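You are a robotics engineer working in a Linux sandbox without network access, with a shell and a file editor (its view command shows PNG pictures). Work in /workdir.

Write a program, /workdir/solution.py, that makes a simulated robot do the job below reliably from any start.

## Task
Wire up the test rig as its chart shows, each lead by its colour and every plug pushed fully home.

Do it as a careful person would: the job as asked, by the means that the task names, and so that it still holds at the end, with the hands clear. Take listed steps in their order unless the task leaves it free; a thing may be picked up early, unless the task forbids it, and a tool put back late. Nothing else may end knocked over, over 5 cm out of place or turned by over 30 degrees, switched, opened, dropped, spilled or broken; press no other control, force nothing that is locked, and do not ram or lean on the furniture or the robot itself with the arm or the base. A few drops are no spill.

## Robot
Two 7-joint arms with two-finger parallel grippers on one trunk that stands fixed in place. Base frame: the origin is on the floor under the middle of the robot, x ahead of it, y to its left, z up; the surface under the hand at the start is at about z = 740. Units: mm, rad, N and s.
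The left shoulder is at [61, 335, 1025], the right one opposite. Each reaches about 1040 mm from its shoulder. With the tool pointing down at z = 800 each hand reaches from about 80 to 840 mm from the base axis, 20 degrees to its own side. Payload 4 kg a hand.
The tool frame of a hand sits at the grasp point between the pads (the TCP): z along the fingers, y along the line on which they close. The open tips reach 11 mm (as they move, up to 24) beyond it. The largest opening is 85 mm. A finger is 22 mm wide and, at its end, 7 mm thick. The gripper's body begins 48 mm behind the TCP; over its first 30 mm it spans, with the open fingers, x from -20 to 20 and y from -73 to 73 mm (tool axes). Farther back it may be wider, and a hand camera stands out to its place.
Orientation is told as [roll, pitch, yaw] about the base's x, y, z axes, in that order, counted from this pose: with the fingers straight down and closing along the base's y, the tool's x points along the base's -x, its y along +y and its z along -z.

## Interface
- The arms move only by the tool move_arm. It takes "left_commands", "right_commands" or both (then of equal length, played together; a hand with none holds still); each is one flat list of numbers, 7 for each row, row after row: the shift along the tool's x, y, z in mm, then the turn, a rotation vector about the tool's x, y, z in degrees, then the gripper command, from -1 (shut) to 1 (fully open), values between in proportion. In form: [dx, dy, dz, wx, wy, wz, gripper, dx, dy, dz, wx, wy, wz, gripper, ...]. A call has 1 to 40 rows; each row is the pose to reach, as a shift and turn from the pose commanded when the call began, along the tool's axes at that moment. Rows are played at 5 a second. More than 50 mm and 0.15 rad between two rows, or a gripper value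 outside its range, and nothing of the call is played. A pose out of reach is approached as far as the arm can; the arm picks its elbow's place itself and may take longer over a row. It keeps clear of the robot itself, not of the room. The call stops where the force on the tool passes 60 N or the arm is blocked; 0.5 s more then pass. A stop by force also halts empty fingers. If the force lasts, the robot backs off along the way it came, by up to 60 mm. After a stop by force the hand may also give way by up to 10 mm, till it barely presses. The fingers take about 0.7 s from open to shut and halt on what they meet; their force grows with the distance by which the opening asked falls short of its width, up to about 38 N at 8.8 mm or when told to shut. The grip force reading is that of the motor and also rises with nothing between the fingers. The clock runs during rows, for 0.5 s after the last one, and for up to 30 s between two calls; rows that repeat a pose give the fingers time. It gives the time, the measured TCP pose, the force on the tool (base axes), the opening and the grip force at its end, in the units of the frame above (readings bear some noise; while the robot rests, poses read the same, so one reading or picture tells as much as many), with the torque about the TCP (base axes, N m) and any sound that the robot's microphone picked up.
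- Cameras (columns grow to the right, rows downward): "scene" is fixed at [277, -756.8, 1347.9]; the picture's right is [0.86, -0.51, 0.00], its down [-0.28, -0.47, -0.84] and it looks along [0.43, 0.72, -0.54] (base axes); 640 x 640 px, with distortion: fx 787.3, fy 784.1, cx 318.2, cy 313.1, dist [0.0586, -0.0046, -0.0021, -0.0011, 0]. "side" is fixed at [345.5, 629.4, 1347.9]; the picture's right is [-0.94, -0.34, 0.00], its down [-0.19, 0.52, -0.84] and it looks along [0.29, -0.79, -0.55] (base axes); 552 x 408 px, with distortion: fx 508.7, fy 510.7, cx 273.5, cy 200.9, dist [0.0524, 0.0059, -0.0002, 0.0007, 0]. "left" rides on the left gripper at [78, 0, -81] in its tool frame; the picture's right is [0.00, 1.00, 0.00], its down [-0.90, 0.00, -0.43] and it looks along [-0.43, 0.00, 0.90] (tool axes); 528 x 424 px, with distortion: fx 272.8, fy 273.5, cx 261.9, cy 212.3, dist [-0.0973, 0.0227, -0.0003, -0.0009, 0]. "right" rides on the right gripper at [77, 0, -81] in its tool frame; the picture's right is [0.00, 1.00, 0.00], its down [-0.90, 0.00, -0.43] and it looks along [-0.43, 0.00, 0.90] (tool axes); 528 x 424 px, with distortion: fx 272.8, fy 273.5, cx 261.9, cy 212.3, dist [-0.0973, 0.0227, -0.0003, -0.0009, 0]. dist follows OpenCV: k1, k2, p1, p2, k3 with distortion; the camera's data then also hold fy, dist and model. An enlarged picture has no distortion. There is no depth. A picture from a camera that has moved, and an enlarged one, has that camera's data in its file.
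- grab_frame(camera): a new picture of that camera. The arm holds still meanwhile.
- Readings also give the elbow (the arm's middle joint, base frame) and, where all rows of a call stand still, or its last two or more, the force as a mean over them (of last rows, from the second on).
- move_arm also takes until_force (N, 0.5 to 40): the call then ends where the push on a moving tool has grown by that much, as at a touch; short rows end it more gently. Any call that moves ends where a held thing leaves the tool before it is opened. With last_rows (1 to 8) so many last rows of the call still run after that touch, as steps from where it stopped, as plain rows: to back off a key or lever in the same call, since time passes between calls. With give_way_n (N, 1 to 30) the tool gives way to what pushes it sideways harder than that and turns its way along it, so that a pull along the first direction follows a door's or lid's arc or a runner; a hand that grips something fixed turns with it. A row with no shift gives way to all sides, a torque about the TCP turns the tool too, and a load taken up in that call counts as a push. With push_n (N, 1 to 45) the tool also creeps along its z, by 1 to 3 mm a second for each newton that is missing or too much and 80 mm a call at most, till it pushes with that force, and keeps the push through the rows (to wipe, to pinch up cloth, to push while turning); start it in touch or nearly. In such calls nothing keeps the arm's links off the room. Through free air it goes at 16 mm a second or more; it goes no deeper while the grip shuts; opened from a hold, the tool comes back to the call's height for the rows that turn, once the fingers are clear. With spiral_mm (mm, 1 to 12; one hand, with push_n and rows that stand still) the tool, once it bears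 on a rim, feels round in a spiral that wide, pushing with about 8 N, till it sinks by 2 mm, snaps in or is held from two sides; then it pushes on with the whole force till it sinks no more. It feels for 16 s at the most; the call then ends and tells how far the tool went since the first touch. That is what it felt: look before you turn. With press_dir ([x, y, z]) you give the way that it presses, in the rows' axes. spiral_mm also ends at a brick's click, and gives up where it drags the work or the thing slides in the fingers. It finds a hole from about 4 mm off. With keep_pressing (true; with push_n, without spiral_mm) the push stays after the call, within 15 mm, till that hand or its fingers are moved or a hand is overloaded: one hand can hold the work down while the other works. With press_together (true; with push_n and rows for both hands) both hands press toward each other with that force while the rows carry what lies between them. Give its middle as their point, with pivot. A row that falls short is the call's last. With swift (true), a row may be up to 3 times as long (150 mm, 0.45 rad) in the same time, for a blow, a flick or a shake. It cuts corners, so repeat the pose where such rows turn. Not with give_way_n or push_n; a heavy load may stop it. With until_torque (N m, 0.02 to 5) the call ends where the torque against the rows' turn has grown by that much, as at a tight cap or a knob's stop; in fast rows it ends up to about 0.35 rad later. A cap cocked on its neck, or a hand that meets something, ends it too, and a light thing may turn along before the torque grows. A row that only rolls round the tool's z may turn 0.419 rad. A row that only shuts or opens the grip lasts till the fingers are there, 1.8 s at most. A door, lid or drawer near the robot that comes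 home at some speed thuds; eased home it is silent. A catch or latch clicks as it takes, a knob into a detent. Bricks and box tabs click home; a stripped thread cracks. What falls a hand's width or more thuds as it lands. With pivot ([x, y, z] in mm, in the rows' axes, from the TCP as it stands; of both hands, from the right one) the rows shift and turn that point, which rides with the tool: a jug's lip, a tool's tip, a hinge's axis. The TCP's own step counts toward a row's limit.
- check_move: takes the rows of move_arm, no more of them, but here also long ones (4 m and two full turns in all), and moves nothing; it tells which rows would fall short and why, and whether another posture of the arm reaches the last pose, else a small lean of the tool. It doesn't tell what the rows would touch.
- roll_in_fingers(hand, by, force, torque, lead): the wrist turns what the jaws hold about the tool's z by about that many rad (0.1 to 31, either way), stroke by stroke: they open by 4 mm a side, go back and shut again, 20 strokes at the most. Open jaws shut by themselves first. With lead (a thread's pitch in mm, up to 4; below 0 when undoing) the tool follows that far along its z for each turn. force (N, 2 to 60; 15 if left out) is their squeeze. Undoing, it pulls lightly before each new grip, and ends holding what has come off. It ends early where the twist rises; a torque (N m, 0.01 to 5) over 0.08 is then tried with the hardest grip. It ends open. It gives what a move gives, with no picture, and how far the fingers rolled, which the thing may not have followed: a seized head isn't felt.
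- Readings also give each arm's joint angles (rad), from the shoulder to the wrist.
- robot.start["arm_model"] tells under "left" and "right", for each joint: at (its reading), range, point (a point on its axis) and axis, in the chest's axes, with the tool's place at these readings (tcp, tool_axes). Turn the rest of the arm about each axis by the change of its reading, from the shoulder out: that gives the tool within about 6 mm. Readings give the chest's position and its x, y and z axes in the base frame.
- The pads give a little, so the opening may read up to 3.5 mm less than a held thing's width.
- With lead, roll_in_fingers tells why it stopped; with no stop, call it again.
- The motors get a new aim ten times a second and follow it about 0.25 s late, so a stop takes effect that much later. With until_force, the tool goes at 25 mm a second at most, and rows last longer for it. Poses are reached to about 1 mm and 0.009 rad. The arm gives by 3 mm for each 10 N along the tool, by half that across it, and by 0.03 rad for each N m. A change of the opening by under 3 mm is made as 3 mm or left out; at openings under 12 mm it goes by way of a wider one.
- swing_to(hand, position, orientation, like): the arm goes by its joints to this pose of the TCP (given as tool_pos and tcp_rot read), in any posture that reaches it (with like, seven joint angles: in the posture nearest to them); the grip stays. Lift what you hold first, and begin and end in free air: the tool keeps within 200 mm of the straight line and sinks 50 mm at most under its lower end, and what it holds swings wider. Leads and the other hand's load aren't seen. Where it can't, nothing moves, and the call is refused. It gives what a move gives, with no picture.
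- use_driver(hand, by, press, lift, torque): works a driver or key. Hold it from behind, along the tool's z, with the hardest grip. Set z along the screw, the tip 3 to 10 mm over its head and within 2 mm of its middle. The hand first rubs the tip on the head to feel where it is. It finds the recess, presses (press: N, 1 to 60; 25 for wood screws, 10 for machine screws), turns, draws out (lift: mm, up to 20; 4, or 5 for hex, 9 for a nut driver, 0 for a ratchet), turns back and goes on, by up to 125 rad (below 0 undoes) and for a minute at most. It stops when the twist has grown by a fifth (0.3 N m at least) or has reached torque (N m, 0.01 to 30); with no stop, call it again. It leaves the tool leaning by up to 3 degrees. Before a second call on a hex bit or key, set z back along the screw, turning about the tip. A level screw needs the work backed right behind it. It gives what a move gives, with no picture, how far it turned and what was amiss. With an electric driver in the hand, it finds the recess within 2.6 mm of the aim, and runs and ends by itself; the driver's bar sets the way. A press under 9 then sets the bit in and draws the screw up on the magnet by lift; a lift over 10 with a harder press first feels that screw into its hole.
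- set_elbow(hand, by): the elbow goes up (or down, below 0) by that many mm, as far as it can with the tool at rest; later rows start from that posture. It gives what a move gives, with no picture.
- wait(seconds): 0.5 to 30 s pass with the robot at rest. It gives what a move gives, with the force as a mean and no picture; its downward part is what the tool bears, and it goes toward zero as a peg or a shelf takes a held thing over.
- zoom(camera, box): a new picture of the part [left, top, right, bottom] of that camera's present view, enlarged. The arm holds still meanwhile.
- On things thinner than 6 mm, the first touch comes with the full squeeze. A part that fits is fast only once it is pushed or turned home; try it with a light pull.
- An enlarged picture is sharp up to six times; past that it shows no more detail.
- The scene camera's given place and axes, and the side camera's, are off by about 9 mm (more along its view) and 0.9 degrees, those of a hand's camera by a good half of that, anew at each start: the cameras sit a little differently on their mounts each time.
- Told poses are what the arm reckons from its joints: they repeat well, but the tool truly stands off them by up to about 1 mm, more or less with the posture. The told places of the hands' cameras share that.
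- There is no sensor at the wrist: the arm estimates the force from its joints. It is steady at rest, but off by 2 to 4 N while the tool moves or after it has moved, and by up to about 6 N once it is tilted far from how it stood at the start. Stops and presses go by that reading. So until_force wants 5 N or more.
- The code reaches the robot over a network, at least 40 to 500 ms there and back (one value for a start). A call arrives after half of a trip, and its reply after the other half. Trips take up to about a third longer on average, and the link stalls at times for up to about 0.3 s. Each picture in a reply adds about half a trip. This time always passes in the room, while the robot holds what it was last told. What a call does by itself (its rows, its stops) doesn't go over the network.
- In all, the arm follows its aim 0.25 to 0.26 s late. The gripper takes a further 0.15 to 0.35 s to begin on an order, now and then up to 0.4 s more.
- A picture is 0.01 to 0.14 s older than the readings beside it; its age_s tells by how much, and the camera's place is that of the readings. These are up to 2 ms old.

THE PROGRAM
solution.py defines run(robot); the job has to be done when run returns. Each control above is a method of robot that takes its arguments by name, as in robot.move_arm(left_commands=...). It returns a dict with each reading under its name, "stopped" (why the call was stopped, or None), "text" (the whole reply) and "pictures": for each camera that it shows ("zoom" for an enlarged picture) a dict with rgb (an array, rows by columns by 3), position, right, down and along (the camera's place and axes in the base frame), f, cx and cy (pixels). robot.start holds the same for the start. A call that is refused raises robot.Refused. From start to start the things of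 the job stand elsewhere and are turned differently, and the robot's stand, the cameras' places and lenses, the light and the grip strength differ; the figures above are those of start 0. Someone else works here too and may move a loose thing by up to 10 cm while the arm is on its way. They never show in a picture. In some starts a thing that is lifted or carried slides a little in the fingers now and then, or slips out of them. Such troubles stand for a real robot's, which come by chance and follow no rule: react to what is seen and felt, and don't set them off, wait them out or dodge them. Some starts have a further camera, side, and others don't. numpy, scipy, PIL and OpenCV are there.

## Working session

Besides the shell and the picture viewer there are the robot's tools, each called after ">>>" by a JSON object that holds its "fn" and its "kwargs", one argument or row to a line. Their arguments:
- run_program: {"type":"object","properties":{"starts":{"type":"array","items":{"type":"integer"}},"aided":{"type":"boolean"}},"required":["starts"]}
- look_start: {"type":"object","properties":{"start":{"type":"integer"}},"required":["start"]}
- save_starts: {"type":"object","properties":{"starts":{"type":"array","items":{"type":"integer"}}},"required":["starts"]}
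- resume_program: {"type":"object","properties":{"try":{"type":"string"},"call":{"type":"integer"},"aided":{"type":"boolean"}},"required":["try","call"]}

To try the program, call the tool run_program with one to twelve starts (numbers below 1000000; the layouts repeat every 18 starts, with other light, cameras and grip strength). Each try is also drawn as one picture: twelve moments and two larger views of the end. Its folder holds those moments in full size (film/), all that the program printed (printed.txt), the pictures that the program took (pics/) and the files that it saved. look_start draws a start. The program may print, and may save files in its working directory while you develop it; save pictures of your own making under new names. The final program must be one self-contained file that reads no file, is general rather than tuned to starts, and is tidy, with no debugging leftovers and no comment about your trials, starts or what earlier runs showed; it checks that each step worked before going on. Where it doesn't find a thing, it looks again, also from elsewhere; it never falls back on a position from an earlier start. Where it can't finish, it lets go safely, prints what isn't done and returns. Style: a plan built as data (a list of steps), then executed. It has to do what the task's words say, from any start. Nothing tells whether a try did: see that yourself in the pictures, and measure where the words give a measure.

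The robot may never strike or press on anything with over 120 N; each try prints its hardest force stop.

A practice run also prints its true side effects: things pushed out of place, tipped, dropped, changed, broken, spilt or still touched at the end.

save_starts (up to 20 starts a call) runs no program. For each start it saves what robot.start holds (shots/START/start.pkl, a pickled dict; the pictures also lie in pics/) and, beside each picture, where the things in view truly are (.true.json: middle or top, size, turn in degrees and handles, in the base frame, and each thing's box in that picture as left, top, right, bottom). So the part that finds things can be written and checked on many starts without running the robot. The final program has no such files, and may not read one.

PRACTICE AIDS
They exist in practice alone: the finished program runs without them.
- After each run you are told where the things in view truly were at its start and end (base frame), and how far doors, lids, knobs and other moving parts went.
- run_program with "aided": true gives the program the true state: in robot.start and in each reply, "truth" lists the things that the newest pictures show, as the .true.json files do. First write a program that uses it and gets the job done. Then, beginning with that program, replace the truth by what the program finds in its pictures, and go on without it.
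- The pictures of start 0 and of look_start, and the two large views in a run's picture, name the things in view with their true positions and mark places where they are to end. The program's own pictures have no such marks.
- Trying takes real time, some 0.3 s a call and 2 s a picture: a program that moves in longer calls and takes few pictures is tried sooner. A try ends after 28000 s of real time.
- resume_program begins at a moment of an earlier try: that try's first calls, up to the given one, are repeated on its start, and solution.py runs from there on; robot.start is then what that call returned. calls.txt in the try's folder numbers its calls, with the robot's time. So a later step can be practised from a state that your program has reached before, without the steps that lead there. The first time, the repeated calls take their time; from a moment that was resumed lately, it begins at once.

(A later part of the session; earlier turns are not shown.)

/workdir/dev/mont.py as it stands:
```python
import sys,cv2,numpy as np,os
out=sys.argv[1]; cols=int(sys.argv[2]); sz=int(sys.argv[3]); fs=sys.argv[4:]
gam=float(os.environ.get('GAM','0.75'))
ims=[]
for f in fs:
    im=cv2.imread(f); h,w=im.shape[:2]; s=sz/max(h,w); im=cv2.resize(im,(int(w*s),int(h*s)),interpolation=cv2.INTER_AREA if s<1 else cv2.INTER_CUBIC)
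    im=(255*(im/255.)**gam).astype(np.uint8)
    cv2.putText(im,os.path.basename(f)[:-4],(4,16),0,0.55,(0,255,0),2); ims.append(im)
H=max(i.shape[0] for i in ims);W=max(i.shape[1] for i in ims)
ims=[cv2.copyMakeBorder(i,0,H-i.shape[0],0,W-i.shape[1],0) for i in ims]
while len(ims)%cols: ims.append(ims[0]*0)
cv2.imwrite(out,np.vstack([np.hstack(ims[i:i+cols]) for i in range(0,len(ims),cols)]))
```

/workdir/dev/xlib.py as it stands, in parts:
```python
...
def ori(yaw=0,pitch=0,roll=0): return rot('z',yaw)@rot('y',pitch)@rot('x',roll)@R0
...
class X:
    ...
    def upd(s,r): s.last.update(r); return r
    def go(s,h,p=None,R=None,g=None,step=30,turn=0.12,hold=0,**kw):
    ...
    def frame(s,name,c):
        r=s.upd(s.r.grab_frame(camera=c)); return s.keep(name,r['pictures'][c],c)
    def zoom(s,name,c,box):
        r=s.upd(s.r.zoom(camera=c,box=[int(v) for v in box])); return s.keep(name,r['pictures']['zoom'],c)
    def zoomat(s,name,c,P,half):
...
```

View /workdir/tmp/m.png

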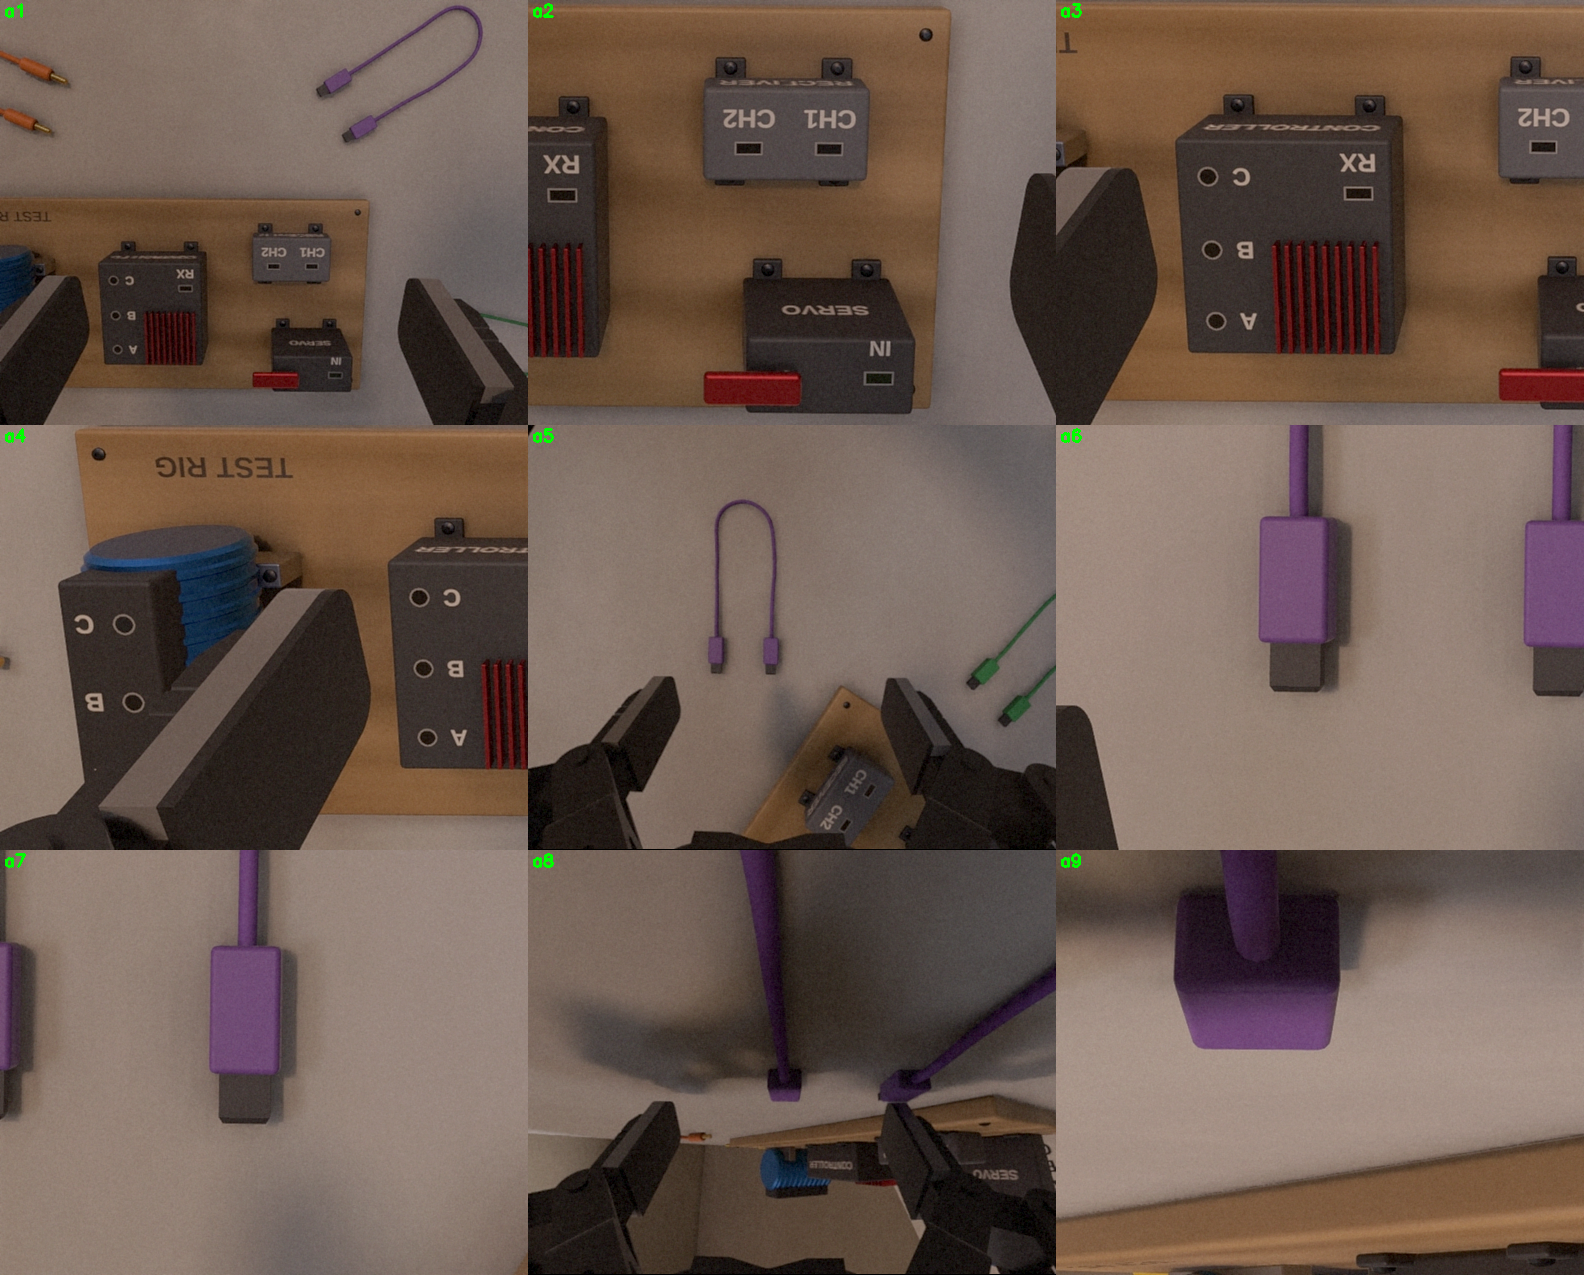

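View /workdir/tmp/m2.png

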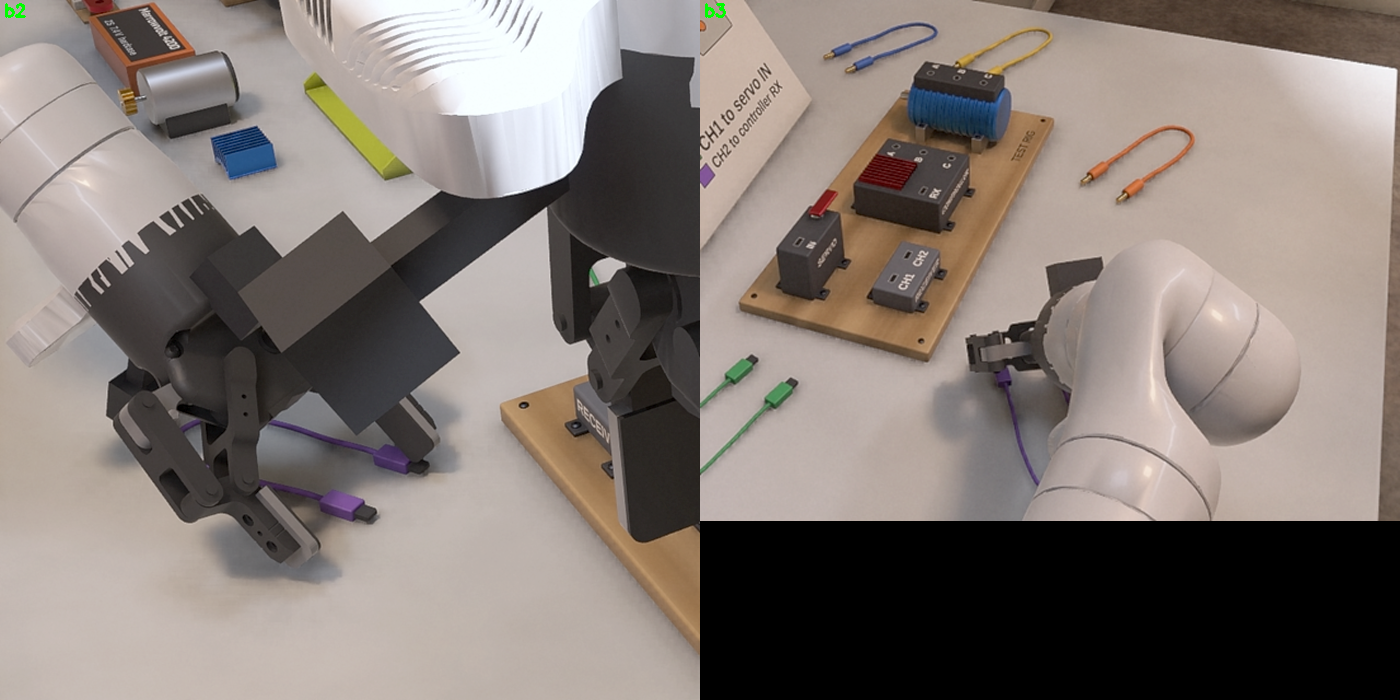

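```bash
cd /workdir/dev; cat > kin.py <<'EOF'
import numpy as np
from scipy.spatial.transform import Rotation as Rot
def rodr(a,t):
    K=np.array([[0,-a[2],a[1]],[a[2],0,-a[0]],[-a[1],a[0],0]]); return np.eye(3)+np.sin(t)*K+(1-np.cos(t))*K@K
class Kin:
    def __init__(s,start,h):
        m=start['arm_model'][h]; C=np.array(start['chest axes']).T; c=np.array(start['chest position'])
        s.at=np.array(m['at']); s.rng=np.array(m['range']); s.pt=np.array(m['point'])@C.T+c
        s.ax=np.array(m['axis'])@C.T; s.ax/=np.linalg.norm(s.ax,axis=1)[:,None]
        s.tcp=C@m['tcp']+c; s.R=C@np.array(m['tool_axes']).T
    def fk(s,q):
        R=np.eye(3);t=np.zeros(3);P=[];A=[]
        for i in range(7):
            P.append(R@s.pt[i]+t);A.append(R@s.ax[i])
            Q=rodr(s.ax[i],q[i]-s.at[i]); t=t+R@(s.pt[i]-Q@s.pt[i]); R=R@Q
        return R@s.tcp+t,R@s.R,np.array(P),np.array(A)
    def ik(s,p,R,q,it=60):
        q=np.array(q,float); mid=s.rng.mean(1); half=(s.rng[:,1]-s.rng[:,0])/2
        for _ in range(it):
            p0,R0,P,A=s.fk(q)
            e=np.r_[(p-p0)/300,Rot.from_matrix(R@R0.T).as_rotvec()]
            J=np.vstack([np.cross(A,p0-P).T/300,A.T])
            Ji=J.T@np.linalg.inv(J@J.T+1e-4*np.eye(6))
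            u=(q-mid)/half
            dq=Ji@e+(np.eye(7)-Ji@J)@(-0.3*u**7)
            dq*=min(1,0.3/max(1e-9,np.abs(dq).max()))
            q=np.clip(q+dq,s.rng[:,0]+0.03,s.rng[:,1]-0.03)
            if np.abs(dq).max()<2e-3: break
        p0,R0,P,A=s.fk(q)
        return q,np.linalg.norm(p-p0)+300*np.linalg.norm(Rot.from_matrix(R@R0.T).as_rotvec()),P
EOF
cat > e2.py <<'EOF'
def run(robot):
    x=X(robot)
    S=np.array([[690,-170,800],[670,-60,775],[680,40,780]])
    def view(h,name,T,yaw,pitch,dist=230,which=(0,1,2),roll=0):
        R=ori(yaw,pitch,roll); cam=np.array(T)-dist*(R@[-.431,0,.902]); p=cam-R@[78,0,-81]
        r=x.go(h,p,R); x.go(h,hold=2)
        print(name,p.round(),r[h+'_joint angles'])
        x.frame(name,h)
        for i in which: x.zoomat(name+str(i),h,S[i],65)
    x.go('right',[450,-420,1050],ori(0))
    view('left','l0',[680,0,780],0,-10,260,(1,2))
    view('left','l1',[680,0,780],-50,0,230,(1,2))
    view('left','l2',[680,-40,780],-90,0,230)
    view('left','l3',[680,0,780],-45,-25,260,(1,2))
    view('left','l4',[680,0,780],-110,-25,260,(1,2))
    x.go('left',[450,300,1050],ori(-45))
    view('right','r0',[680,-120,780],0,-10,260,(0,1))
    view('right','r1',[680,-120,780],50,0,230,(0,1))
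    view('right','r2',[680,-80,780],90,0,230)
    view('right','r3',[680,-120,780],45,-25,260,(0,1))
    x.go('right',[450,-200,950],ori(0))
    # the gripper from the side, seen by the other hand
    x.go('left',[450,150,900],ori(-90,-45))
    x.frame('g0','left'); x.zoomat('g1','left',[450,-200,1000],110)
    x.go('right',g=-0.75,hold=4)
    x.zoomat('g2','left',[450,-200,960],44); x.frame('g3','right')
EOF
cat xlib.py e2.py > ../solution.py
```

```text
(no output)
```

>>> {"fn": "run_program", "kwargs": {
  "starts": [0],
  "aided": true
}}

```text
start 0: the program ran to its end; ended at 48 s after 56 calls; force stops 0; side effects: none; picture: runs/003_start0/film.png
truly, at the start (base frame, mm): blue lead middle [808.0, -359.0, 743.0]; blue plug middle [824.0, -283.0, 745.0], turned -27.0 degrees; blue plug middle [862.0, -302.0, 745.0], turned -27.0 degrees; yellow lead middle [668.0, -389.0, 743.0]; yellow plug middle [677.0, -311.0, 745.0], turned -22.0 degrees; yellow plug middle [716.0, -326.0, 745.0], turned -22.0 degrees; orange lead middle [471.0, -233.0, 743.0]; orange plug middle [481.0, -156.0, 745.0], turned -23.0 degrees; orange plug middle [519.0, -172.0, 745.0], turned -23.0 degrees; green lead middle [711.0, 235.0, 742.0]; green plug middle [672.0, 171.0, 743.0], turned -14.0 degrees; green plug middle [713.0, 161.0, 743.0], turned -14.0 degrees; purple lead middle [468.0, 144.0, 742.0]; purple plug middle [488.0, 73.0, 743.0], turned 32.0 degrees; purple plug middle [523.0, 95.0, 743.0], turned 32.0 degrees
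truly, at the end (base frame, mm): blue lead middle [808.0, -359.0, 743.0]; blue plug middle [824.0, -283.0, 745.0], turned -27.0 degrees; blue plug middle [862.0, -302.0, 745.0], turned -27.0 degrees; yellow lead middle [668.0, -389.0, 743.0]; yellow plug middle [677.0, -311.0, 745.0], turned -22.0 degrees; yellow plug middle [716.0, -326.0, 745.0], turned -22.0 degrees; orange lead middle [471.0, -233.0, 743.0]; orange plug middle [481.0, -156.0, 745.0], turned -23.0 degrees; orange plug middle [519.0, -172.0, 745.0], turned -23.0 degrees; green lead middle [711.0, 235.0, 742.0]; green plug middle [672.0, 171.0, 743.0], turned -14.0 degrees; green plug middle [713.0, 161.0, 743.0], turned -14.0 degrees; purple lead middle [468.0, 144.0, 742.0]; purple plug middle [488.0, 73.0, 743.0], turned 32.0 degrees; purple plug middle [523.0, 95.0, 743.0], turned 32.0 degrees
l0 [620.   0. 925.] [0.403, 0.84, -0.396, 1.035, 0.429, 1.196, 2.349]
STOP left None [661.1  14.2 908.7] [666.41789781  16.18651908 906.46      ]
l1 [666.  16. 906.] [0.232, 1.304, -1.585, 0.607, 1.436, 1.777, 3.054]
STOP left None [661.2  14.3 908.2] [680.   -18.87 906.46]
l2 [680. -19. 906.] [0.246, 1.374, -1.847, 0.611, 1.693, 1.869, 3.061]
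l3 [612.  68. 905.] [-0.251, 1.478, -1.93, 1.588, 1.703, 1.555, 2.594]
STOP left None [637.7  72.8 904.7] [712.74815469  89.97481553 904.74199347]
l4 [713.  90. 905.] [-0.257, 1.51, -1.969, 1.407, 1.609, 1.543, 3.061]
r0 [ 620. -120.  925.] [-0.106, 0.925, -1.096, 1.29, 0.955, 1.288, 2.155]
STOP right None [ 662.1 -135.2  908.4] [ 666.41789781 -136.18651908  906.46      ]
r1 [ 666. -136.  906.] [-0.072, 1.302, -1.646, 0.913, 1.408, 1.78, 3.061]
STOP right None [ 661.8 -134.6  907.8] [ 680.   -101.13  906.46]
r2 [ 680. -101.  906.] [-0.049, 1.395, -1.874, 0.918, 1.621, 1.902, 3.06]
r3 [ 612. -188.  905.] [-0.515, 1.511, -1.986, 1.686, 1.632, 1.571, 2.756]
STOP left None [449.6 179.3 928.7] [450. 150. 900.]
```

```bash
cd /workdir; R=runs/003_start0; python3 dev/mont.py tmp/m.png 3 528 $R/{l0,l01,l02,l3,l31,l32,r0,r00,r30,g1,g2,g3}.png
```

```text
(no output)
```

View /workdir/tmp/m.png

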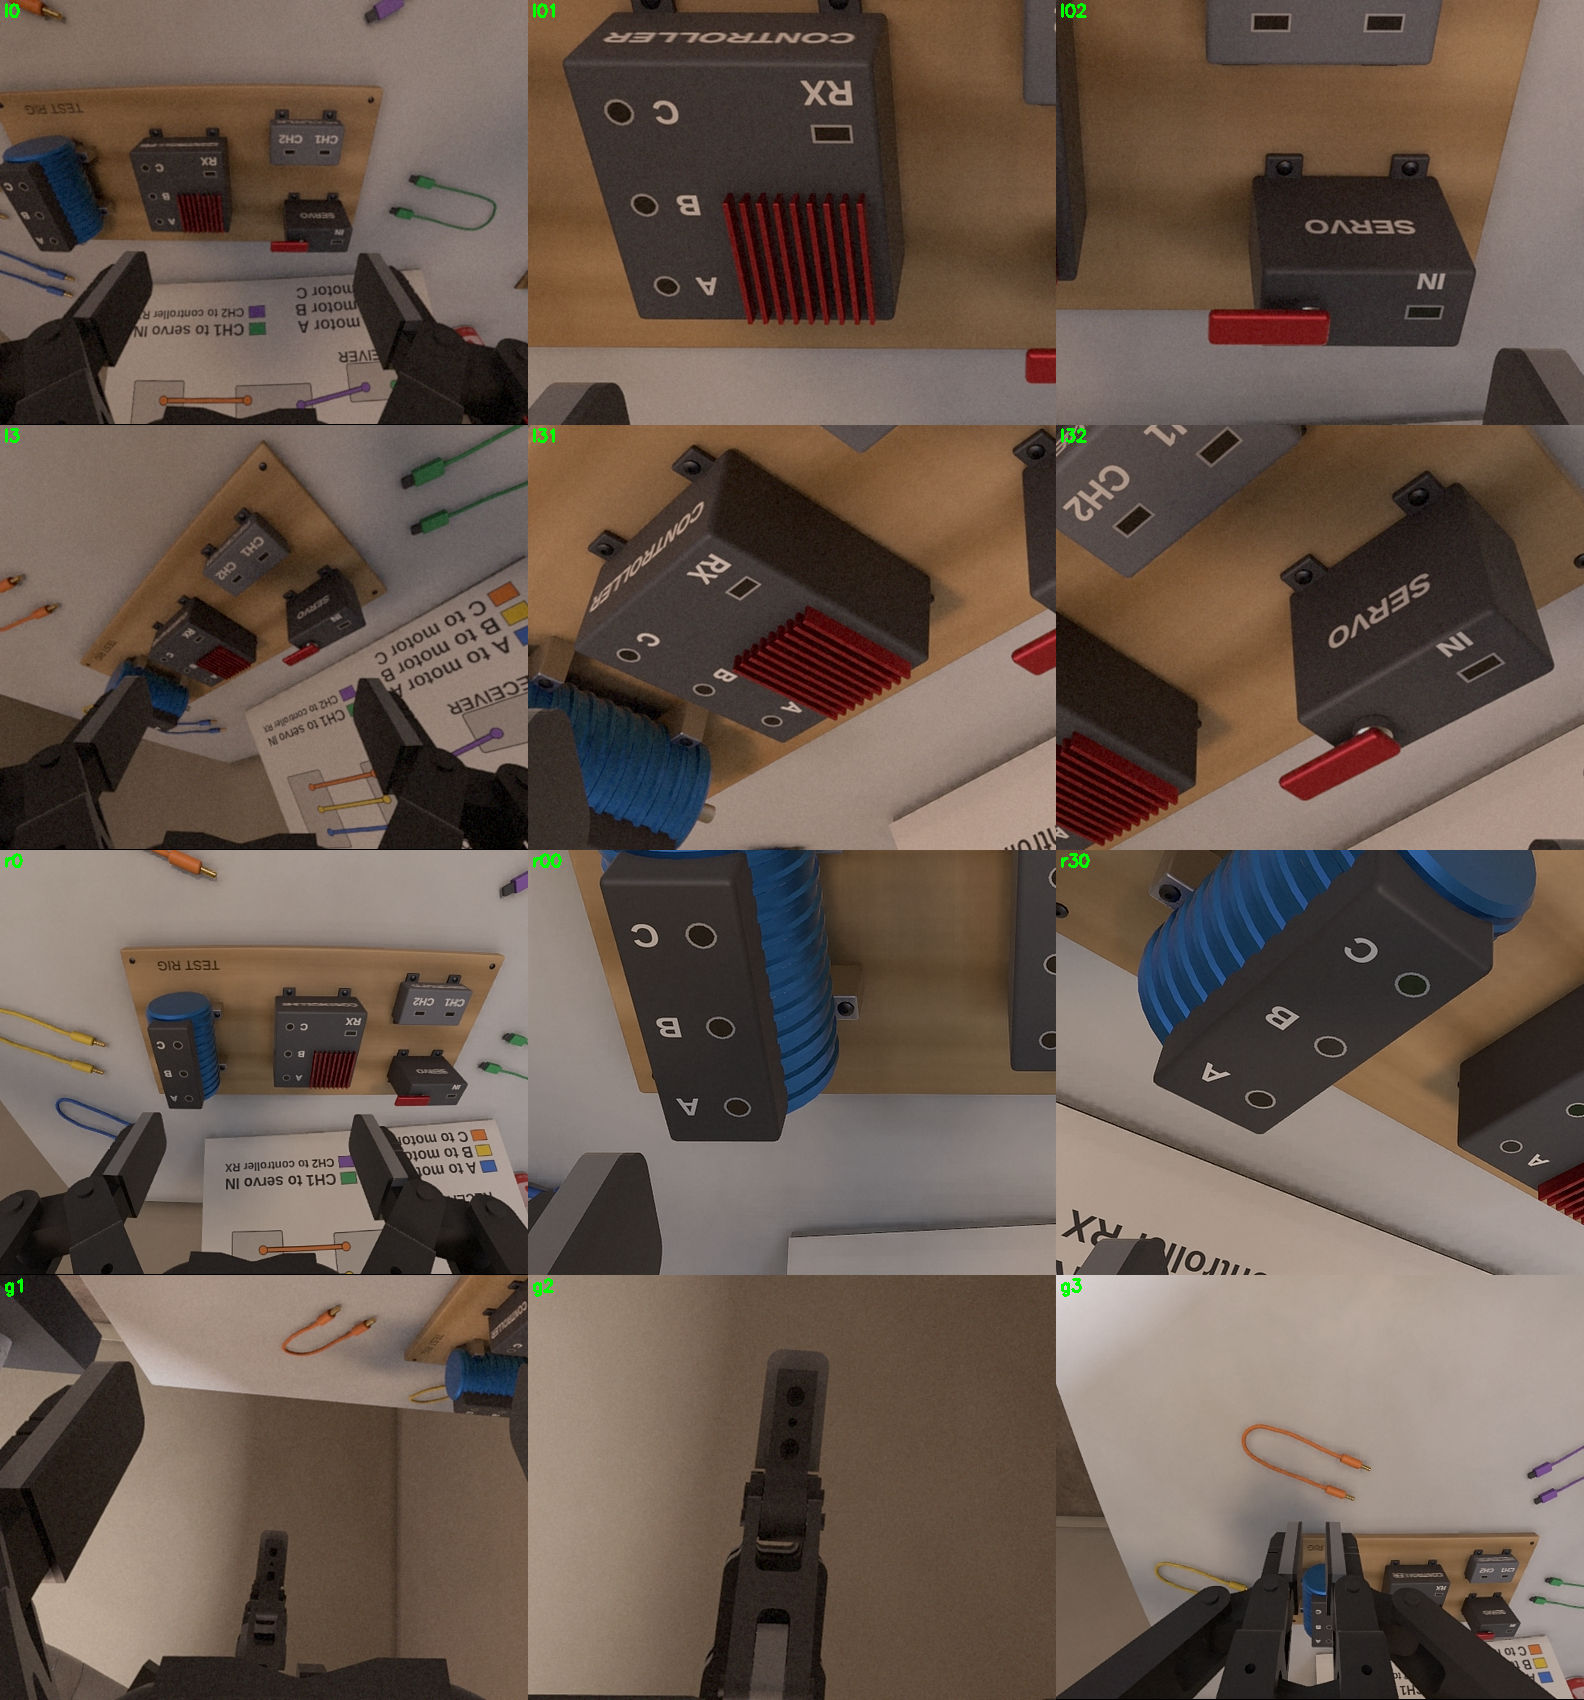

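```bash
cd /workdir/dev; cat > s1.py <<'EOF'
import numpy as np,cv2,pickle,glob
from scipy.optimize import least_squares
from scipy.spatial.transform import Rotation as Rot
def holes(rgb):
    g=cv2.GaussianBlur(rgb.astype(np.float32).mean(2),(0,0),0.7)
    bg=cv2.morphologyEx(g,cv2.MORPH_OPEN,np.ones((9,9),np.uint8))
    m=(g>1.3*cv2.dilate(bg,np.ones((5,5),np.uint8))+4).astype(np.uint8)
    cs,hi=cv2.findContours(m,cv2.RETR_CCOMP,cv2.CHAIN_APPROX_NONE)
    out=[]
    for c,h in zip(cs,hi[0]):
        if h[3]<0: continue
        a=cv2.contourArea(c)
        if a<60 or a>4000: continue
        o=cs[h[3]]; ao=cv2.contourArea(o)
        if ao>2.3*a or a<0.9*cv2.contourArea(cv2.convexHull(c)): continue
        M=cv2.moments(c);N=cv2.moments(o)
        out.append(((M['m10']/M['m00']+N['m10']/N['m00'])/2,(M['m01']/M['m00']+N['m01']/N['m00'])/2,a,ao))
    return out
def axes(p): return np.array([p['right'],p['down'],p['along']])
if __name__=='__main__':
    obs=[]
    for f in sorted(glob.glob('../runs/003_start0/[lr][0-9][0-9].pkl')):
        p=pickle.load(open(f,'rb'))
        for u,v,a,ao in holes(p['rgb']):
            d=axes(p).T@[(u-p['cx'])/p['f'],(v-p['cy'])/p['f'],1]
            obs.append((p,np.array([u,v]),d/np.linalg.norm(d),a,ao))
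            P=p['position']+d*(785-p['position'][2])/d[2]
            print(p['name'],p['f'],p['cx'],p['cy'],round(u,1),round(v,1),a,ao,P.round())
    pickle.dump(obs,open('obs.pkl','wb'))
EOF
python3 s1.py | awk '{print}' | cut -c1-110 | head -90
```

```text
l01 870.7 470.4 256.2 138.4 285.8 253.5 418.5 [ 688. -101.  785.]
l01 870.7 470.4 256.2 116.1 204.7 308.0 503.0 [ 660. -101.  785.]
l01 870.7 470.4 256.2 303.8 133.6 471.5 781.0 [637. -45. 785.]
l01 870.7 470.4 256.2 90.8 111.9 382.5 612.0 [ 631. -101.  785.]
l02 875.5 125.2 216.7 367.7 311.8 340.0 530.5 [714.  76. 785.]
l02 875.5 125.2 216.7 327.9 22.8 587.0 679.5 [617.  50. 785.]
l02 875.5 125.2 216.7 214.7 22.0 575.0 696.5 [617.  22. 785.]
l11 871.3 434.6 117.7 226.0 334.1 255.0 417.5 [687. -97. 785.]
l11 871.3 434.6 117.7 149.1 277.7 272.5 450.0 [658. -97. 785.]
l11 871.3 434.6 117.7 66.1 216.9 324.0 515.0 [629. -97. 785.]
l11 871.3 434.6 117.7 212.4 105.8 516.0 823.5 [636. -41. 785.]
l12 872.5 138.0 325.4 446.6 204.1 713.0 1130.5 [707.  76. 785.]
l12 872.5 138.0 325.4 67.6 75.7 756.0 899.5 [621.  31. 785.]
l20 801.7 617.2 -167.6 228.7 252.7 167.5 313.0 [ 701. -235.  785.]
l20 801.7 617.2 -167.6 427.6 34.3 215.5 361.0 [687. -97. 785.]
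l21 871.3 434.6 117.7 228.5 337.3 252.5 420.0 [687. -97. 785.]
l21 871.3 434.6 117.7 150.8 281.8 273.5 448.5 [658. -97. 785.]
l21 871.3 434.6 117.7 67.0 222.1 316.5 518.0 [629. -97. 785.]
l21 871.3 434.6 117.7 210.9 109.5 524.0 826.0 [636. -41. 785.]
l22 872.5 141.2 325.4 447.5 200.2 717.0 1147.0 [707.  76. 785.]
l22 872.5 141.2 325.4 65.9 76.9 752.5 903.0 [621.  31. 785.]
l31 874.3 418.3 157.3 243.6 295.7 109.0 196.0 [687. -96. 785.]
l31 874.3 418.3 157.3 175.6 264.5 128.0 231.0 [659. -96. 785.]
l31 874.3 418.3 157.3 100.2 229.9 150.5 266.5 [630. -96. 785.]
l31 874.3 418.3 157.3 214.9 162.7 272.5 462.0 [636. -41. 785.]
l32 876.1 157.7 282.5 424.5 242.4 411.5 679.5 [715.  67. 785.]
l32 876.1 157.7 282.5 77.1 95.1 541.5 681.5 [615.  38. 785.]
l32 876.1 157.7 282.5 162.9 21.5 674.0 864.5 [615.  65. 785.]
l41 877.3 375.6 154.0 275.1 296.9 106.5 200.0 [688. -95. 785.]
l41 877.3 375.6 154.0 199.4 276.2 124.0 213.0 [659. -94. 785.]
l41 877.3 375.6 154.0 118.7 254.1 139.5 237.0 [631. -94. 785.]
l41 877.3 375.6 154.0 191.5 169.3 274.0 442.5 [637. -39. 785.]
l42 874.9 180.6 331.9 431.6 200.2 563.5 929.5 [711.  67. 785.]
l42 874.9 180.6 331.9 47.8 130.7 545.0 716.5 [620.  42. 785.]
l42 874.9 180.6 331.9 98.6 34.1 758.0 947.5 [620.  69. 785.]
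r00 871.9 444.6 140.7 209.0 256.8 267.5 417.5 [ 722. -197.  785.]
r00 871.9 444.6 140.7 192.2 177.4 329.0 509.5 [ 690. -197.  785.]
r00 871.9 444.6 140.7 172.8 85.3 417.5 633.5 [ 657. -196.  785.]
r01 869.5 56.6 252.9 134.6 302.2 245.0 352.5 [695. -97. 785.]
r01 869.5 56.6 252.9 139.9 226.2 293.0 426.0 [668. -97. 785.]
r01 869.5 56.6 252.9 343.5 159.7 473.5 660.0 [646. -43. 785.]
r01 869.5 56.6 252.9 146.1 139.6 363.0 520.5 [640. -97. 785.]
r10 870.7 457.5 292.5 476.3 388.6 321.0 457.5 [695. -96. 785.]
r10 870.7 457.5 292.5 191.2 213.2 569.5 860.0 [ 710. -183.  785.]
r10 870.7 457.5 292.5 275.4 124.3 673.0 986.0 [ 678. -183.  785.]
r10 870.7 457.5 292.5 368.5 26.0 787.0 1152.0 [ 645. -183.  785.]
r11 869.5 92.1 111.1 373.7 219.5 414.0 600.5 [646. -42. 785.]
r11 869.5 92.1 111.1 110.8 207.0 318.5 459.5 [695. -96. 785.]
r11 869.5 92.1 111.1 186.2 145.8 360.0 513.0 [667. -96. 785.]
r11 869.5 92.1 111.1 267.5 79.7 401.0 578.0 [640. -95. 785.]
r20 870.1 460.7 295.8 475.0 391.0 319.5 461.5 [695. -96. 785.]
r20 870.1 460.7 295.8 192.0 211.4 577.0 867.0 [ 710. -183.  785.]
r20 870.1 460.7 295.8 277.9 123.3 684.0 999.0 [ 677. -182.  785.]
r20 870.1 460.7 295.8 372.9 26.0 794.5 1155.0 [ 645. -182.  785.]
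r21 869.5 98.7 107.8 375.5 218.9 422.5 603.5 [646. -41. 785.]
r21 869.5 98.7 107.8 112.9 203.0 319.0 460.5 [695. -96. 785.]
r21 869.5 98.7 107.8 189.2 142.7 361.5 511.5 [667. -95. 785.]
r21 869.5 98.7 107.8 271.6 77.6 401.0 578.0 [639. -95. 785.]
r22 818.8 -71.0 -101.4 244.2 324.8 201.5 315.5 [716.  89. 785.]
r22 818.8 -71.0 -101.4 372.4 126.6 288.0 326.0 [631.  37. 785.]
r22 818.8 -71.0 -101.4 326.2 76.2 316.0 360.0 [631.  10. 785.]
r30 873.7 434.2 226.5 454.8 296.3 162.5 237.5 [697. -94. 785.]
r30 873.7 434.2 226.5 203.9 249.0 285.0 441.5 [ 733. -165.  785.]
r30 873.7 434.2 226.5 274.0 196.4 356.0 549.0 [ 699. -165.  785.]
r30 873.7 434.2 226.5 355.8 134.5 467.5 700.0 [ 664. -164.  785.]
r31 873.1 111.9 157.0 359.0 233.5 204.0 305.5 [647. -39. 785.]
r31 873.1 111.9 157.0 132.4 226.7 160.0 237.5 [697. -94. 785.]
r31 873.1 111.9 157.0 199.0 190.2 193.5 281.0 [669. -94. 785.]
r31 873.1 111.9 157.0 273.9 149.2 233.5 331.5 [641. -93. 785.]
r31 873.1 111.9 157.0 33.5 65.2 467.0 695.5 [ 664. -164.  785.]
```

```bash
cd /workdir/dev; cat > s2.py <<'EOF'
from s1 import *
np.set_printoptions(precision=2,suppress=True)
obs=pickle.load(open('obs.pkl','rb'))
G=np.array([[690,-180,805],[663,-180,805],[636,-180,805],[690,-97,781],[663,-97,781],[636,-97,781],[641,-42,781],[626,22,768],[626,50,768],[705,70,793.]])
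names='mA mB mC cA cB cC RX CH2 CH1 IN'.split()
def ray(o,x):
    p=o[0];h=p['hand'];k=0 if h=='left' else 6
    R=p['pose'][h][1]; return p['position']+R@x[k:k+3]+(x[12:15] if k else 0), R@Rot.from_rotvec(x[k+3:k+6]/100).apply(R.T@o[2])
x=np.r_[np.zeros(15),G.ravel()]
for it in range(3):
    G=x[15:].reshape(-1,3)
    idx=[np.argmin(np.linalg.norm(np.cross(G-ray(o,x)[0],ray(o,x)[1]),axis=1)) for o in obs]
    def res(x):
        G=x[15:].reshape(-1,3)
        return np.r_[np.concatenate([np.cross(G[i]-ray(o,x)[0],ray(o,x)[1]) for o,i in zip(obs,idx)])/0.3,x[:15]/np.array([4,4,4,.6,.6,.6]*2+[1,1,1])]
    x=least_squares(res,x,loss='soft_l1').x
print(x[:15]);G=x[15:].reshape(-1,3)
for n,g in zip(names,G):print(n,g,g-G[4])
r=np.linalg.norm(res(x)[:-15].reshape(-1,3),axis=1)*.3;print(r)
for o,i in zip(obs,idx):
    if o[0]['name'] in('l01','l02','r00'):
        p=o[0];z=(G[i]-p['position'])@p['along'];c=abs(o[2][2])/(o[2]@p['along']);print(names[i],o[3]*(z/p['f'])**2/c,o[4]*(z/p['f'])**2/c)
pickle.dump(x,open('cal0.pkl','wb'))
EOF
python3 s2.py
```

```text
[-8.28  4.2   1.29  0.43  0.36 -0.25  3.32  0.94 -5.03  0.14 -0.5  -0.72
 -0.2  -0.05  0.31]
mA [ 692.95 -184.83  818.99] [ 28.07 -89.36  29.96]
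mB [ 664.91 -184.82  818.99] [  0.03 -89.36  29.96]
mC [ 636.84 -184.83  819.01] [-28.03 -89.37  29.97]
cA [692.96 -95.48 789.01] [28.09 -0.01 -0.02]
cB [664.88 -95.46 789.03] [0. 0. 0.]
cC [636.78 -95.44 789.05] [-28.09   0.02   0.01]
RX [642.8  -41.19 789.02] [-22.08  54.27  -0.01]
CH2 [629.64  26.14 773.13] [-35.24 121.6  -15.91]
CH1 [629.61  56.27 773.21] [-35.26 151.73 -15.83]
IN [704.89  72.26 803.22] [ 40.02 167.72  14.19]
[0.07 0.05 0.02 0.03 0.14 0.01 0.09 0.05 0.05 0.07 0.09 0.06 0.04 0.03
 0.03 0.03 0.02 0.04 0.03 0.06 0.1  0.05 0.01 0.02 0.03 0.02 0.   0.05
 0.08 0.01 0.03 0.02 0.05 0.1  0.08 0.04 0.05 0.11 0.09 0.04 0.04 0.05
 0.17 0.2  0.17 0.12 0.16 0.16 0.15 0.12 0.25 0.27 0.27 0.28 0.16 0.23
 0.2  0.19 0.05 0.04 0.08 0.09 0.08 0.1  0.12 0.07 0.04 0.04 0.06 0.09]
cA 28.724880674689704 47.42154856945815
cB 28.723137199146205 46.90824029600825
RX 37.41922136723313 61.98178555208712
cC 28.96488883941826 46.34382214306922
IN 38.92864016051778 60.74012825045495
CH1 45.813471792810766 53.03280082319406
CH2 44.87303376954104 54.35490090519188
mA 26.541083034971578 41.42393333495564
mB 26.39575358371165 40.877314440428826
mC 26.636058813020995 40.41663055820072
```

```bash
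cd /workdir/dev; cat > e3.py <<'EOF'
def show(r,h,t=''): print(t,r['time_s'],r[h+'_tool_pos'],r[h+'_tcp_rot'],'F',r[h+'_ft_force'],r[h+'_wrist_torque'],'w',r[h+'_grip_width'],r[h+'_gripper_force'],r['stopped'],[l for l in r['text'].split('\n') if not l.startswith(('left','right','chest','time'))], r[h+'_joint angles'])
def plugs(r,c): return [(t['centre'],t['yaw'],t['tilt']) for t in r['truth'] if t['name']==c+' plug']
def G(w): return w/42.5-1
def run(robot):
    x=X(robot); h='right'
    print(type(robot.start['truth']))
    yaw=-23; a=np.array([-np.sin(np.radians(yaw)),np.cos(np.radians(yaw)),0]); c=np.array([519,-172,745.])
    R=ori(yaw-90,45); corner=c-a*(18.5-6); corner[2]=740; p=corner-R@[-11,0,24]
    x.go('left',[480,100,930],ori(-40,-30))
    show(x.go(h,p+[0,0,60],R,g=G(26),hold=2),h)
    x.frame('a0',h); x.zoomat('a1',h,c,44)
    show(x.go(h,p+[0,0,5],hold=2),h)
    show(x.go(h,p+[0,0,-8],step=1,until_force=5),h,'touch')
    show(x.upd(robot.wait(seconds=0.5)),h)
    x.zoomat('a2','scene',c,54)
    x.go(h,x.cmd[h][0]+[0,0,1.5],hold=1)
    show(x.last,h)
    show(x.go(h,g=-1,hold=4),h,'grip')
    x.zoomat('a3',h,c,60);x.zoomat('a4','scene',c,54)
    x.go(h,p+[0,0,100]); x.frame('a5','scene')
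    show(x.go(h,[520,-250,1050],ori(0,-45),hold=5),h,'up')
    x.frame('a6','scene');x.frame('a7','side');x.frame('a8',h)
    x.zoom('a9',h,[200,200,324,300])
    R=ori(0,-45)
    tip=np.array([-11,0,24.])+np.array([.7071,0,-.7071])*5+np.array([.7071,0,.7071])*31
    S=np.array([636.84,-184.83,819.0])
    x.go(h,S+[0,0,40]-R@tip)
    show(x.go(h,S+[0,0,4]-R@tip,hold=3),h,'hover')
    x.frame('b0',h);x.zoom('b1',h,[212,170,312,270]); x.zoomat('b2','scene',S+[0,0,15],54);x.zoomat('b3','left',S+[0,0,15],44);x.frame('b4','scene')
    print(plugs(x.last,'orange'))
    for d in (0,-3,-6,-9,-12,-15,-18):
        x.go(h,S+[0,0,d]-R@tip,step=1.5,hold=3,until_force=30); show(x.last,h,str(d))
        if x.last['stopped']: break
    x.zoom('b5',h,[212,170,312,270]); x.zoomat('b6','scene',S+[0,0,15],54)
    print(plugs(x.last,'orange'))
    x.go(h,g=G(24),hold=4);x.go(h,x.cmd[h][0]-R@[0,0,100],hold=3)
    x.frame('b7','scene');x.frame('b8','side');x.frame('b9',h)
    print(plugs(x.last,'orange'))
EOF
cat xlib.py e3.py > ../solution.py
```

```text
(no output)
```

>>> {"fn": "run_program", "kwargs": {
  "starts": [0],
  "aided": true
}}

```text
start 0: the program ran to its end; ended at 48 s after 40 calls; force stops 0; side effects: none; picture: runs/004_start0/film.png
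truly, at the start (base frame, mm): blue lead middle [808.0, -359.0, 743.0]; blue plug middle [824.0, -283.0, 745.0], turned -27.0 degrees; blue plug middle [862.0, -302.0, 745.0], turned -27.0 degrees; yellow lead middle [668.0, -389.0, 743.0]; yellow plug middle [677.0, -311.0, 745.0], turned -22.0 degrees; yellow plug middle [716.0, -326.0, 745.0], turned -22.0 degrees; orange lead middle [471.0, -233.0, 743.0]; orange plug middle [481.0, -156.0, 745.0], turned -23.0 degrees; orange plug middle [519.0, -172.0, 745.0], turned -23.0 degrees; green lead middle [711.0, 235.0, 742.0]; green plug middle [672.0, 171.0, 743.0], turned -14.0 degrees; green plug middle [713.0, 161.0, 743.0], turned -14.0 degrees; purple lead middle [468.0, 144.0, 742.0]; purple plug middle [488.0, 73.0, 743.0], turned 32.0 degrees; purple plug middle [523.0, 95.0, 743.0], turned 32.0 degrees
truly, at the end (base frame, mm): blue lead middle [808.0, -359.0, 743.0]; blue plug middle [824.0, -283.0, 745.0], turned -27.0 degrees; blue plug middle [862.0, -302.0, 745.0], turned -27.0 degrees; yellow lead middle [668.0, -389.0, 743.0]; yellow plug middle [677.0, -311.0, 745.0], turned -22.0 degrees; yellow plug middle [716.0, -326.0, 745.0], turned -22.0 degrees; orange lead middle [648.0, -232.0, 865.0]; orange plug middle [643.0, -230.0, 770.0], turned 92.0 degrees; orange plug middle [637.0, -184.0, 825.0], turned 90.0 degrees; green lead middle [711.0, 235.0, 742.0]; green plug middle [672.0, 171.0, 743.0], turned -14.0 degrees; green plug middle [713.0, 161.0, 743.0], turned -14.0 degrees; purple lead middle [468.0, 144.0, 742.0]; purple plug middle [488.0, 73.0, 743.0], turned 32.0 degrees; purple plug middle [523.0, 95.0, 743.0], turned 32.0 degrees; motor heatsink middle [560.0, 450.0, 749.0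], turned -90.0 degrees
, 0.788, -1.969] F [1.6, 1.5, -3.2] [0.33, -0.09, 0.04] w 26.4 0.1 None [] [-0.77, 1.155, -0.887, 2.096, 0.093, 0.019, 1.415]
 13.3 [510.1, -192.7, 765.9] [0.004, 0.788, -1.969] F [1.7, 1.4, -3.8] [0.37, -0.13, 0.03] w 26.4 0.0 None [] [-0.77, 1.152, -0.887, 2.096, 0.093, 0.019, 1.415]
grip 15.5 [510.1, -192.7, 766.0] [0.004, 0.788, -1.969] F [1.8, 1.6, -3.1] [0.31, -0.1, 0.04] w 10.4 37.5 None [] [-0.771, 1.152, -0.887, 2.096, 0.093, 0.019, 1.415]
up 23.1 [521.0, -248.9, 1050.1] [-0.002, -0.78, 0.004] F [1.0, 2.0, -1.3] [-0.11, -0.05, -0.41] w 10.4 38.0 None [] [-0.761, 0.03, -1.079, 2.15, 0.848, 0.323, 2.112]
hover 27.8 [617.7, -183.9, 862.9] [-0.002, -0.78, 0.004] F [3.1, 1.5, -3.1] [0.02, -0.06, -0.42] w 10.4 37.7 None [] [-0.026, 0.714, -0.613, 2.093, 2.128, 0.716, 0.85]
[([646.0, -229.0, 777.0], 95.0, 14), ([638.0, -184.0, 840.0], 90.0, 1)]
0 30.5 [617.5, -183.9, 858.3] [-0.002, -0.78, 0.004] F [4.0, 2.1, -2.3] [-0.1, 0.09, -0.4] w 10.4 37.9 None [] [-0.026, 0.726, -0.613, 2.094, 2.142, 0.724, 0.838]
-3 32.1 [617.6, -183.8, 858.2] [-0.004, -0.785, 0.005] F [1.5, 1.7, 2.7] [-0.14, 0.11, -0.4] w 10.4 37.9 None [] [-0.024, 0.73, -0.613, 2.098, 2.152, 0.733, 0.831]
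STOP right None [ 617.4 -183.7  858.1] [ 617.09121471 -184.83        853.19209086]
-6 33.7 [617.4, -183.7, 858.1] [-0.005, -0.789, 0.005] F [0.2, 1.1, 5.5] [-0.15, 0.04, -0.4] w 10.4 37.7 None [] [-0.024, 0.731, -0.614, 2.1, 2.157, 0.74, 0.824]
-9 36.1 [618.4, -183.8, 852.2] [0.0, -0.796, 0.004] F [0.1, 4.3, 9.2] [-0.13, -0.15, -0.49] w 10.4 37.1 None [] [-0.028, 0.754, -0.618, 2.107, 2.196, 0.761, 0.794]
STOP right None [ 618.4 -183.8  851.9] [ 617.09121471 -184.83        847.19209086]
-12 38.0 [618.4, -183.8, 851.9] [-0.002, -0.799, 0.005] F [-0.8, 4.1, 11.8] [-0.15, -0.16, -0.51] w 10.4 37.8 None [] [-0.028, 0.756, -0.618, 2.108, 2.201, 0.768, 0.789]
STOP right None [ 618.6 -183.8  850.8] [ 617.09121471 -184.83        844.19209086]
-15 40.4 [618.6, -183.8, 850.8] [0.0, -0.817, 0.005] F [-1.2, 4.5, 20.5] [-0.15, -0.4, -0.49] w 10.4 37.9 None [] [-0.03, 0.77, -0.621, 2.121, 2.239, 0.799, 0.756]
-18 43.0 [617.8, -184.1, 842.5] [0.002, -0.813, 0.003] F [0.7, 4.2, 24.0] [-0.03, -0.17, -0.4] w 10.4 37.9 None ['heard: snap'] [-0.03, 0.791, -0.621, 2.124, 2.262, 0.813, 0.74]
[([643.0, -230.0, 770.0], 92.0, 14), ([637.0, -184.0, 825.0], 90.0, 1)]
STOP right None [ 546.2 -186.7  897.6] [ 546.38053659 -184.83        911.90276898]
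[([643.0, -230.0, 770.0], 92.0, 14), ([637.0, -184.0, 825.0], 90.0, 1)]
```

```bash
cd /workdir; R=runs/004_start0; head -8 $R/printed.txt | cut -c1-250; python3 dev/mont.py tmp/m.png 4 440 $R/{a1,a2,a3,a5,a6,a7,a8,b0,b1,b2,b3,b4,b5,b6,b7,b8}.png
```

```text
<class 'list'>
 6.8 [510.4, -192.5, 824.7] [0.003, 0.789, -1.97] F [3.0, 2.1, -3.8] [0.27, 0.05, 0.11] w 26.4 0.1 None [] [-0.81, 1.012, -0.97, 2.101, 0.024, 0.127, 1.37]
 8.6 [510.3, -192.3, 769.5] [0.003, 0.789, -1.969] F [2.5, 1.3, -3.3] [0.39, -0.02, 0.16] w 26.4 0.0 None [] [-0.771, 1.143, -0.892, 2.098, 0.087, 0.026, 1.414]
STOP right stopped in row 9 (right hand): the force on the tool changed by as much as was asked; the commanded pose now lies on the row's line, as far along as the tool got [ 510.  -192.6  764.7] [ 510.5241087  -191.96794858  756.74873734]
touch 11.0 [510.0, -192.6, 764.7] [0.003, 0.789, -1.971] F [1.7, 1.4, -2.8] [0.33, -0.11, 0.03] w 26.4 0.0 stopped in row 9 (right hand): the force on the tool changed by as much as was asked; the commanded pose now lies on the row's line, as far alo
 12.1 [510.0, -192.6, 764.7] [0.004, 0.788, -1.969] F [1.6, 1.5, -3.2] [0.33, -0.09, 0.04] w 26.4 0.1 None [] [-0.77, 1.155, -0.887, 2.096, 0.093, 0.019, 1.415]
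 13.3 [510.1, -192.7, 765.9] [0.004, 0.788, -1.969] F [1.7, 1.4, -3.8] [0.37, -0.13, 0.03] w 26.4 0.0 None [] [-0.77, 1.152, -0.887, 2.096, 0.093, 0.019, 1.415]
grip 15.5 [510.1, -192.7, 766.0] [0.004, 0.788, -1.969] F [1.8, 1.6, -3.1] [0.31, -0.1, 0.04] w 10.4 37.5 None [] [-0.771, 1.152, -0.887, 2.096, 0.093, 0.019, 1.415]
```

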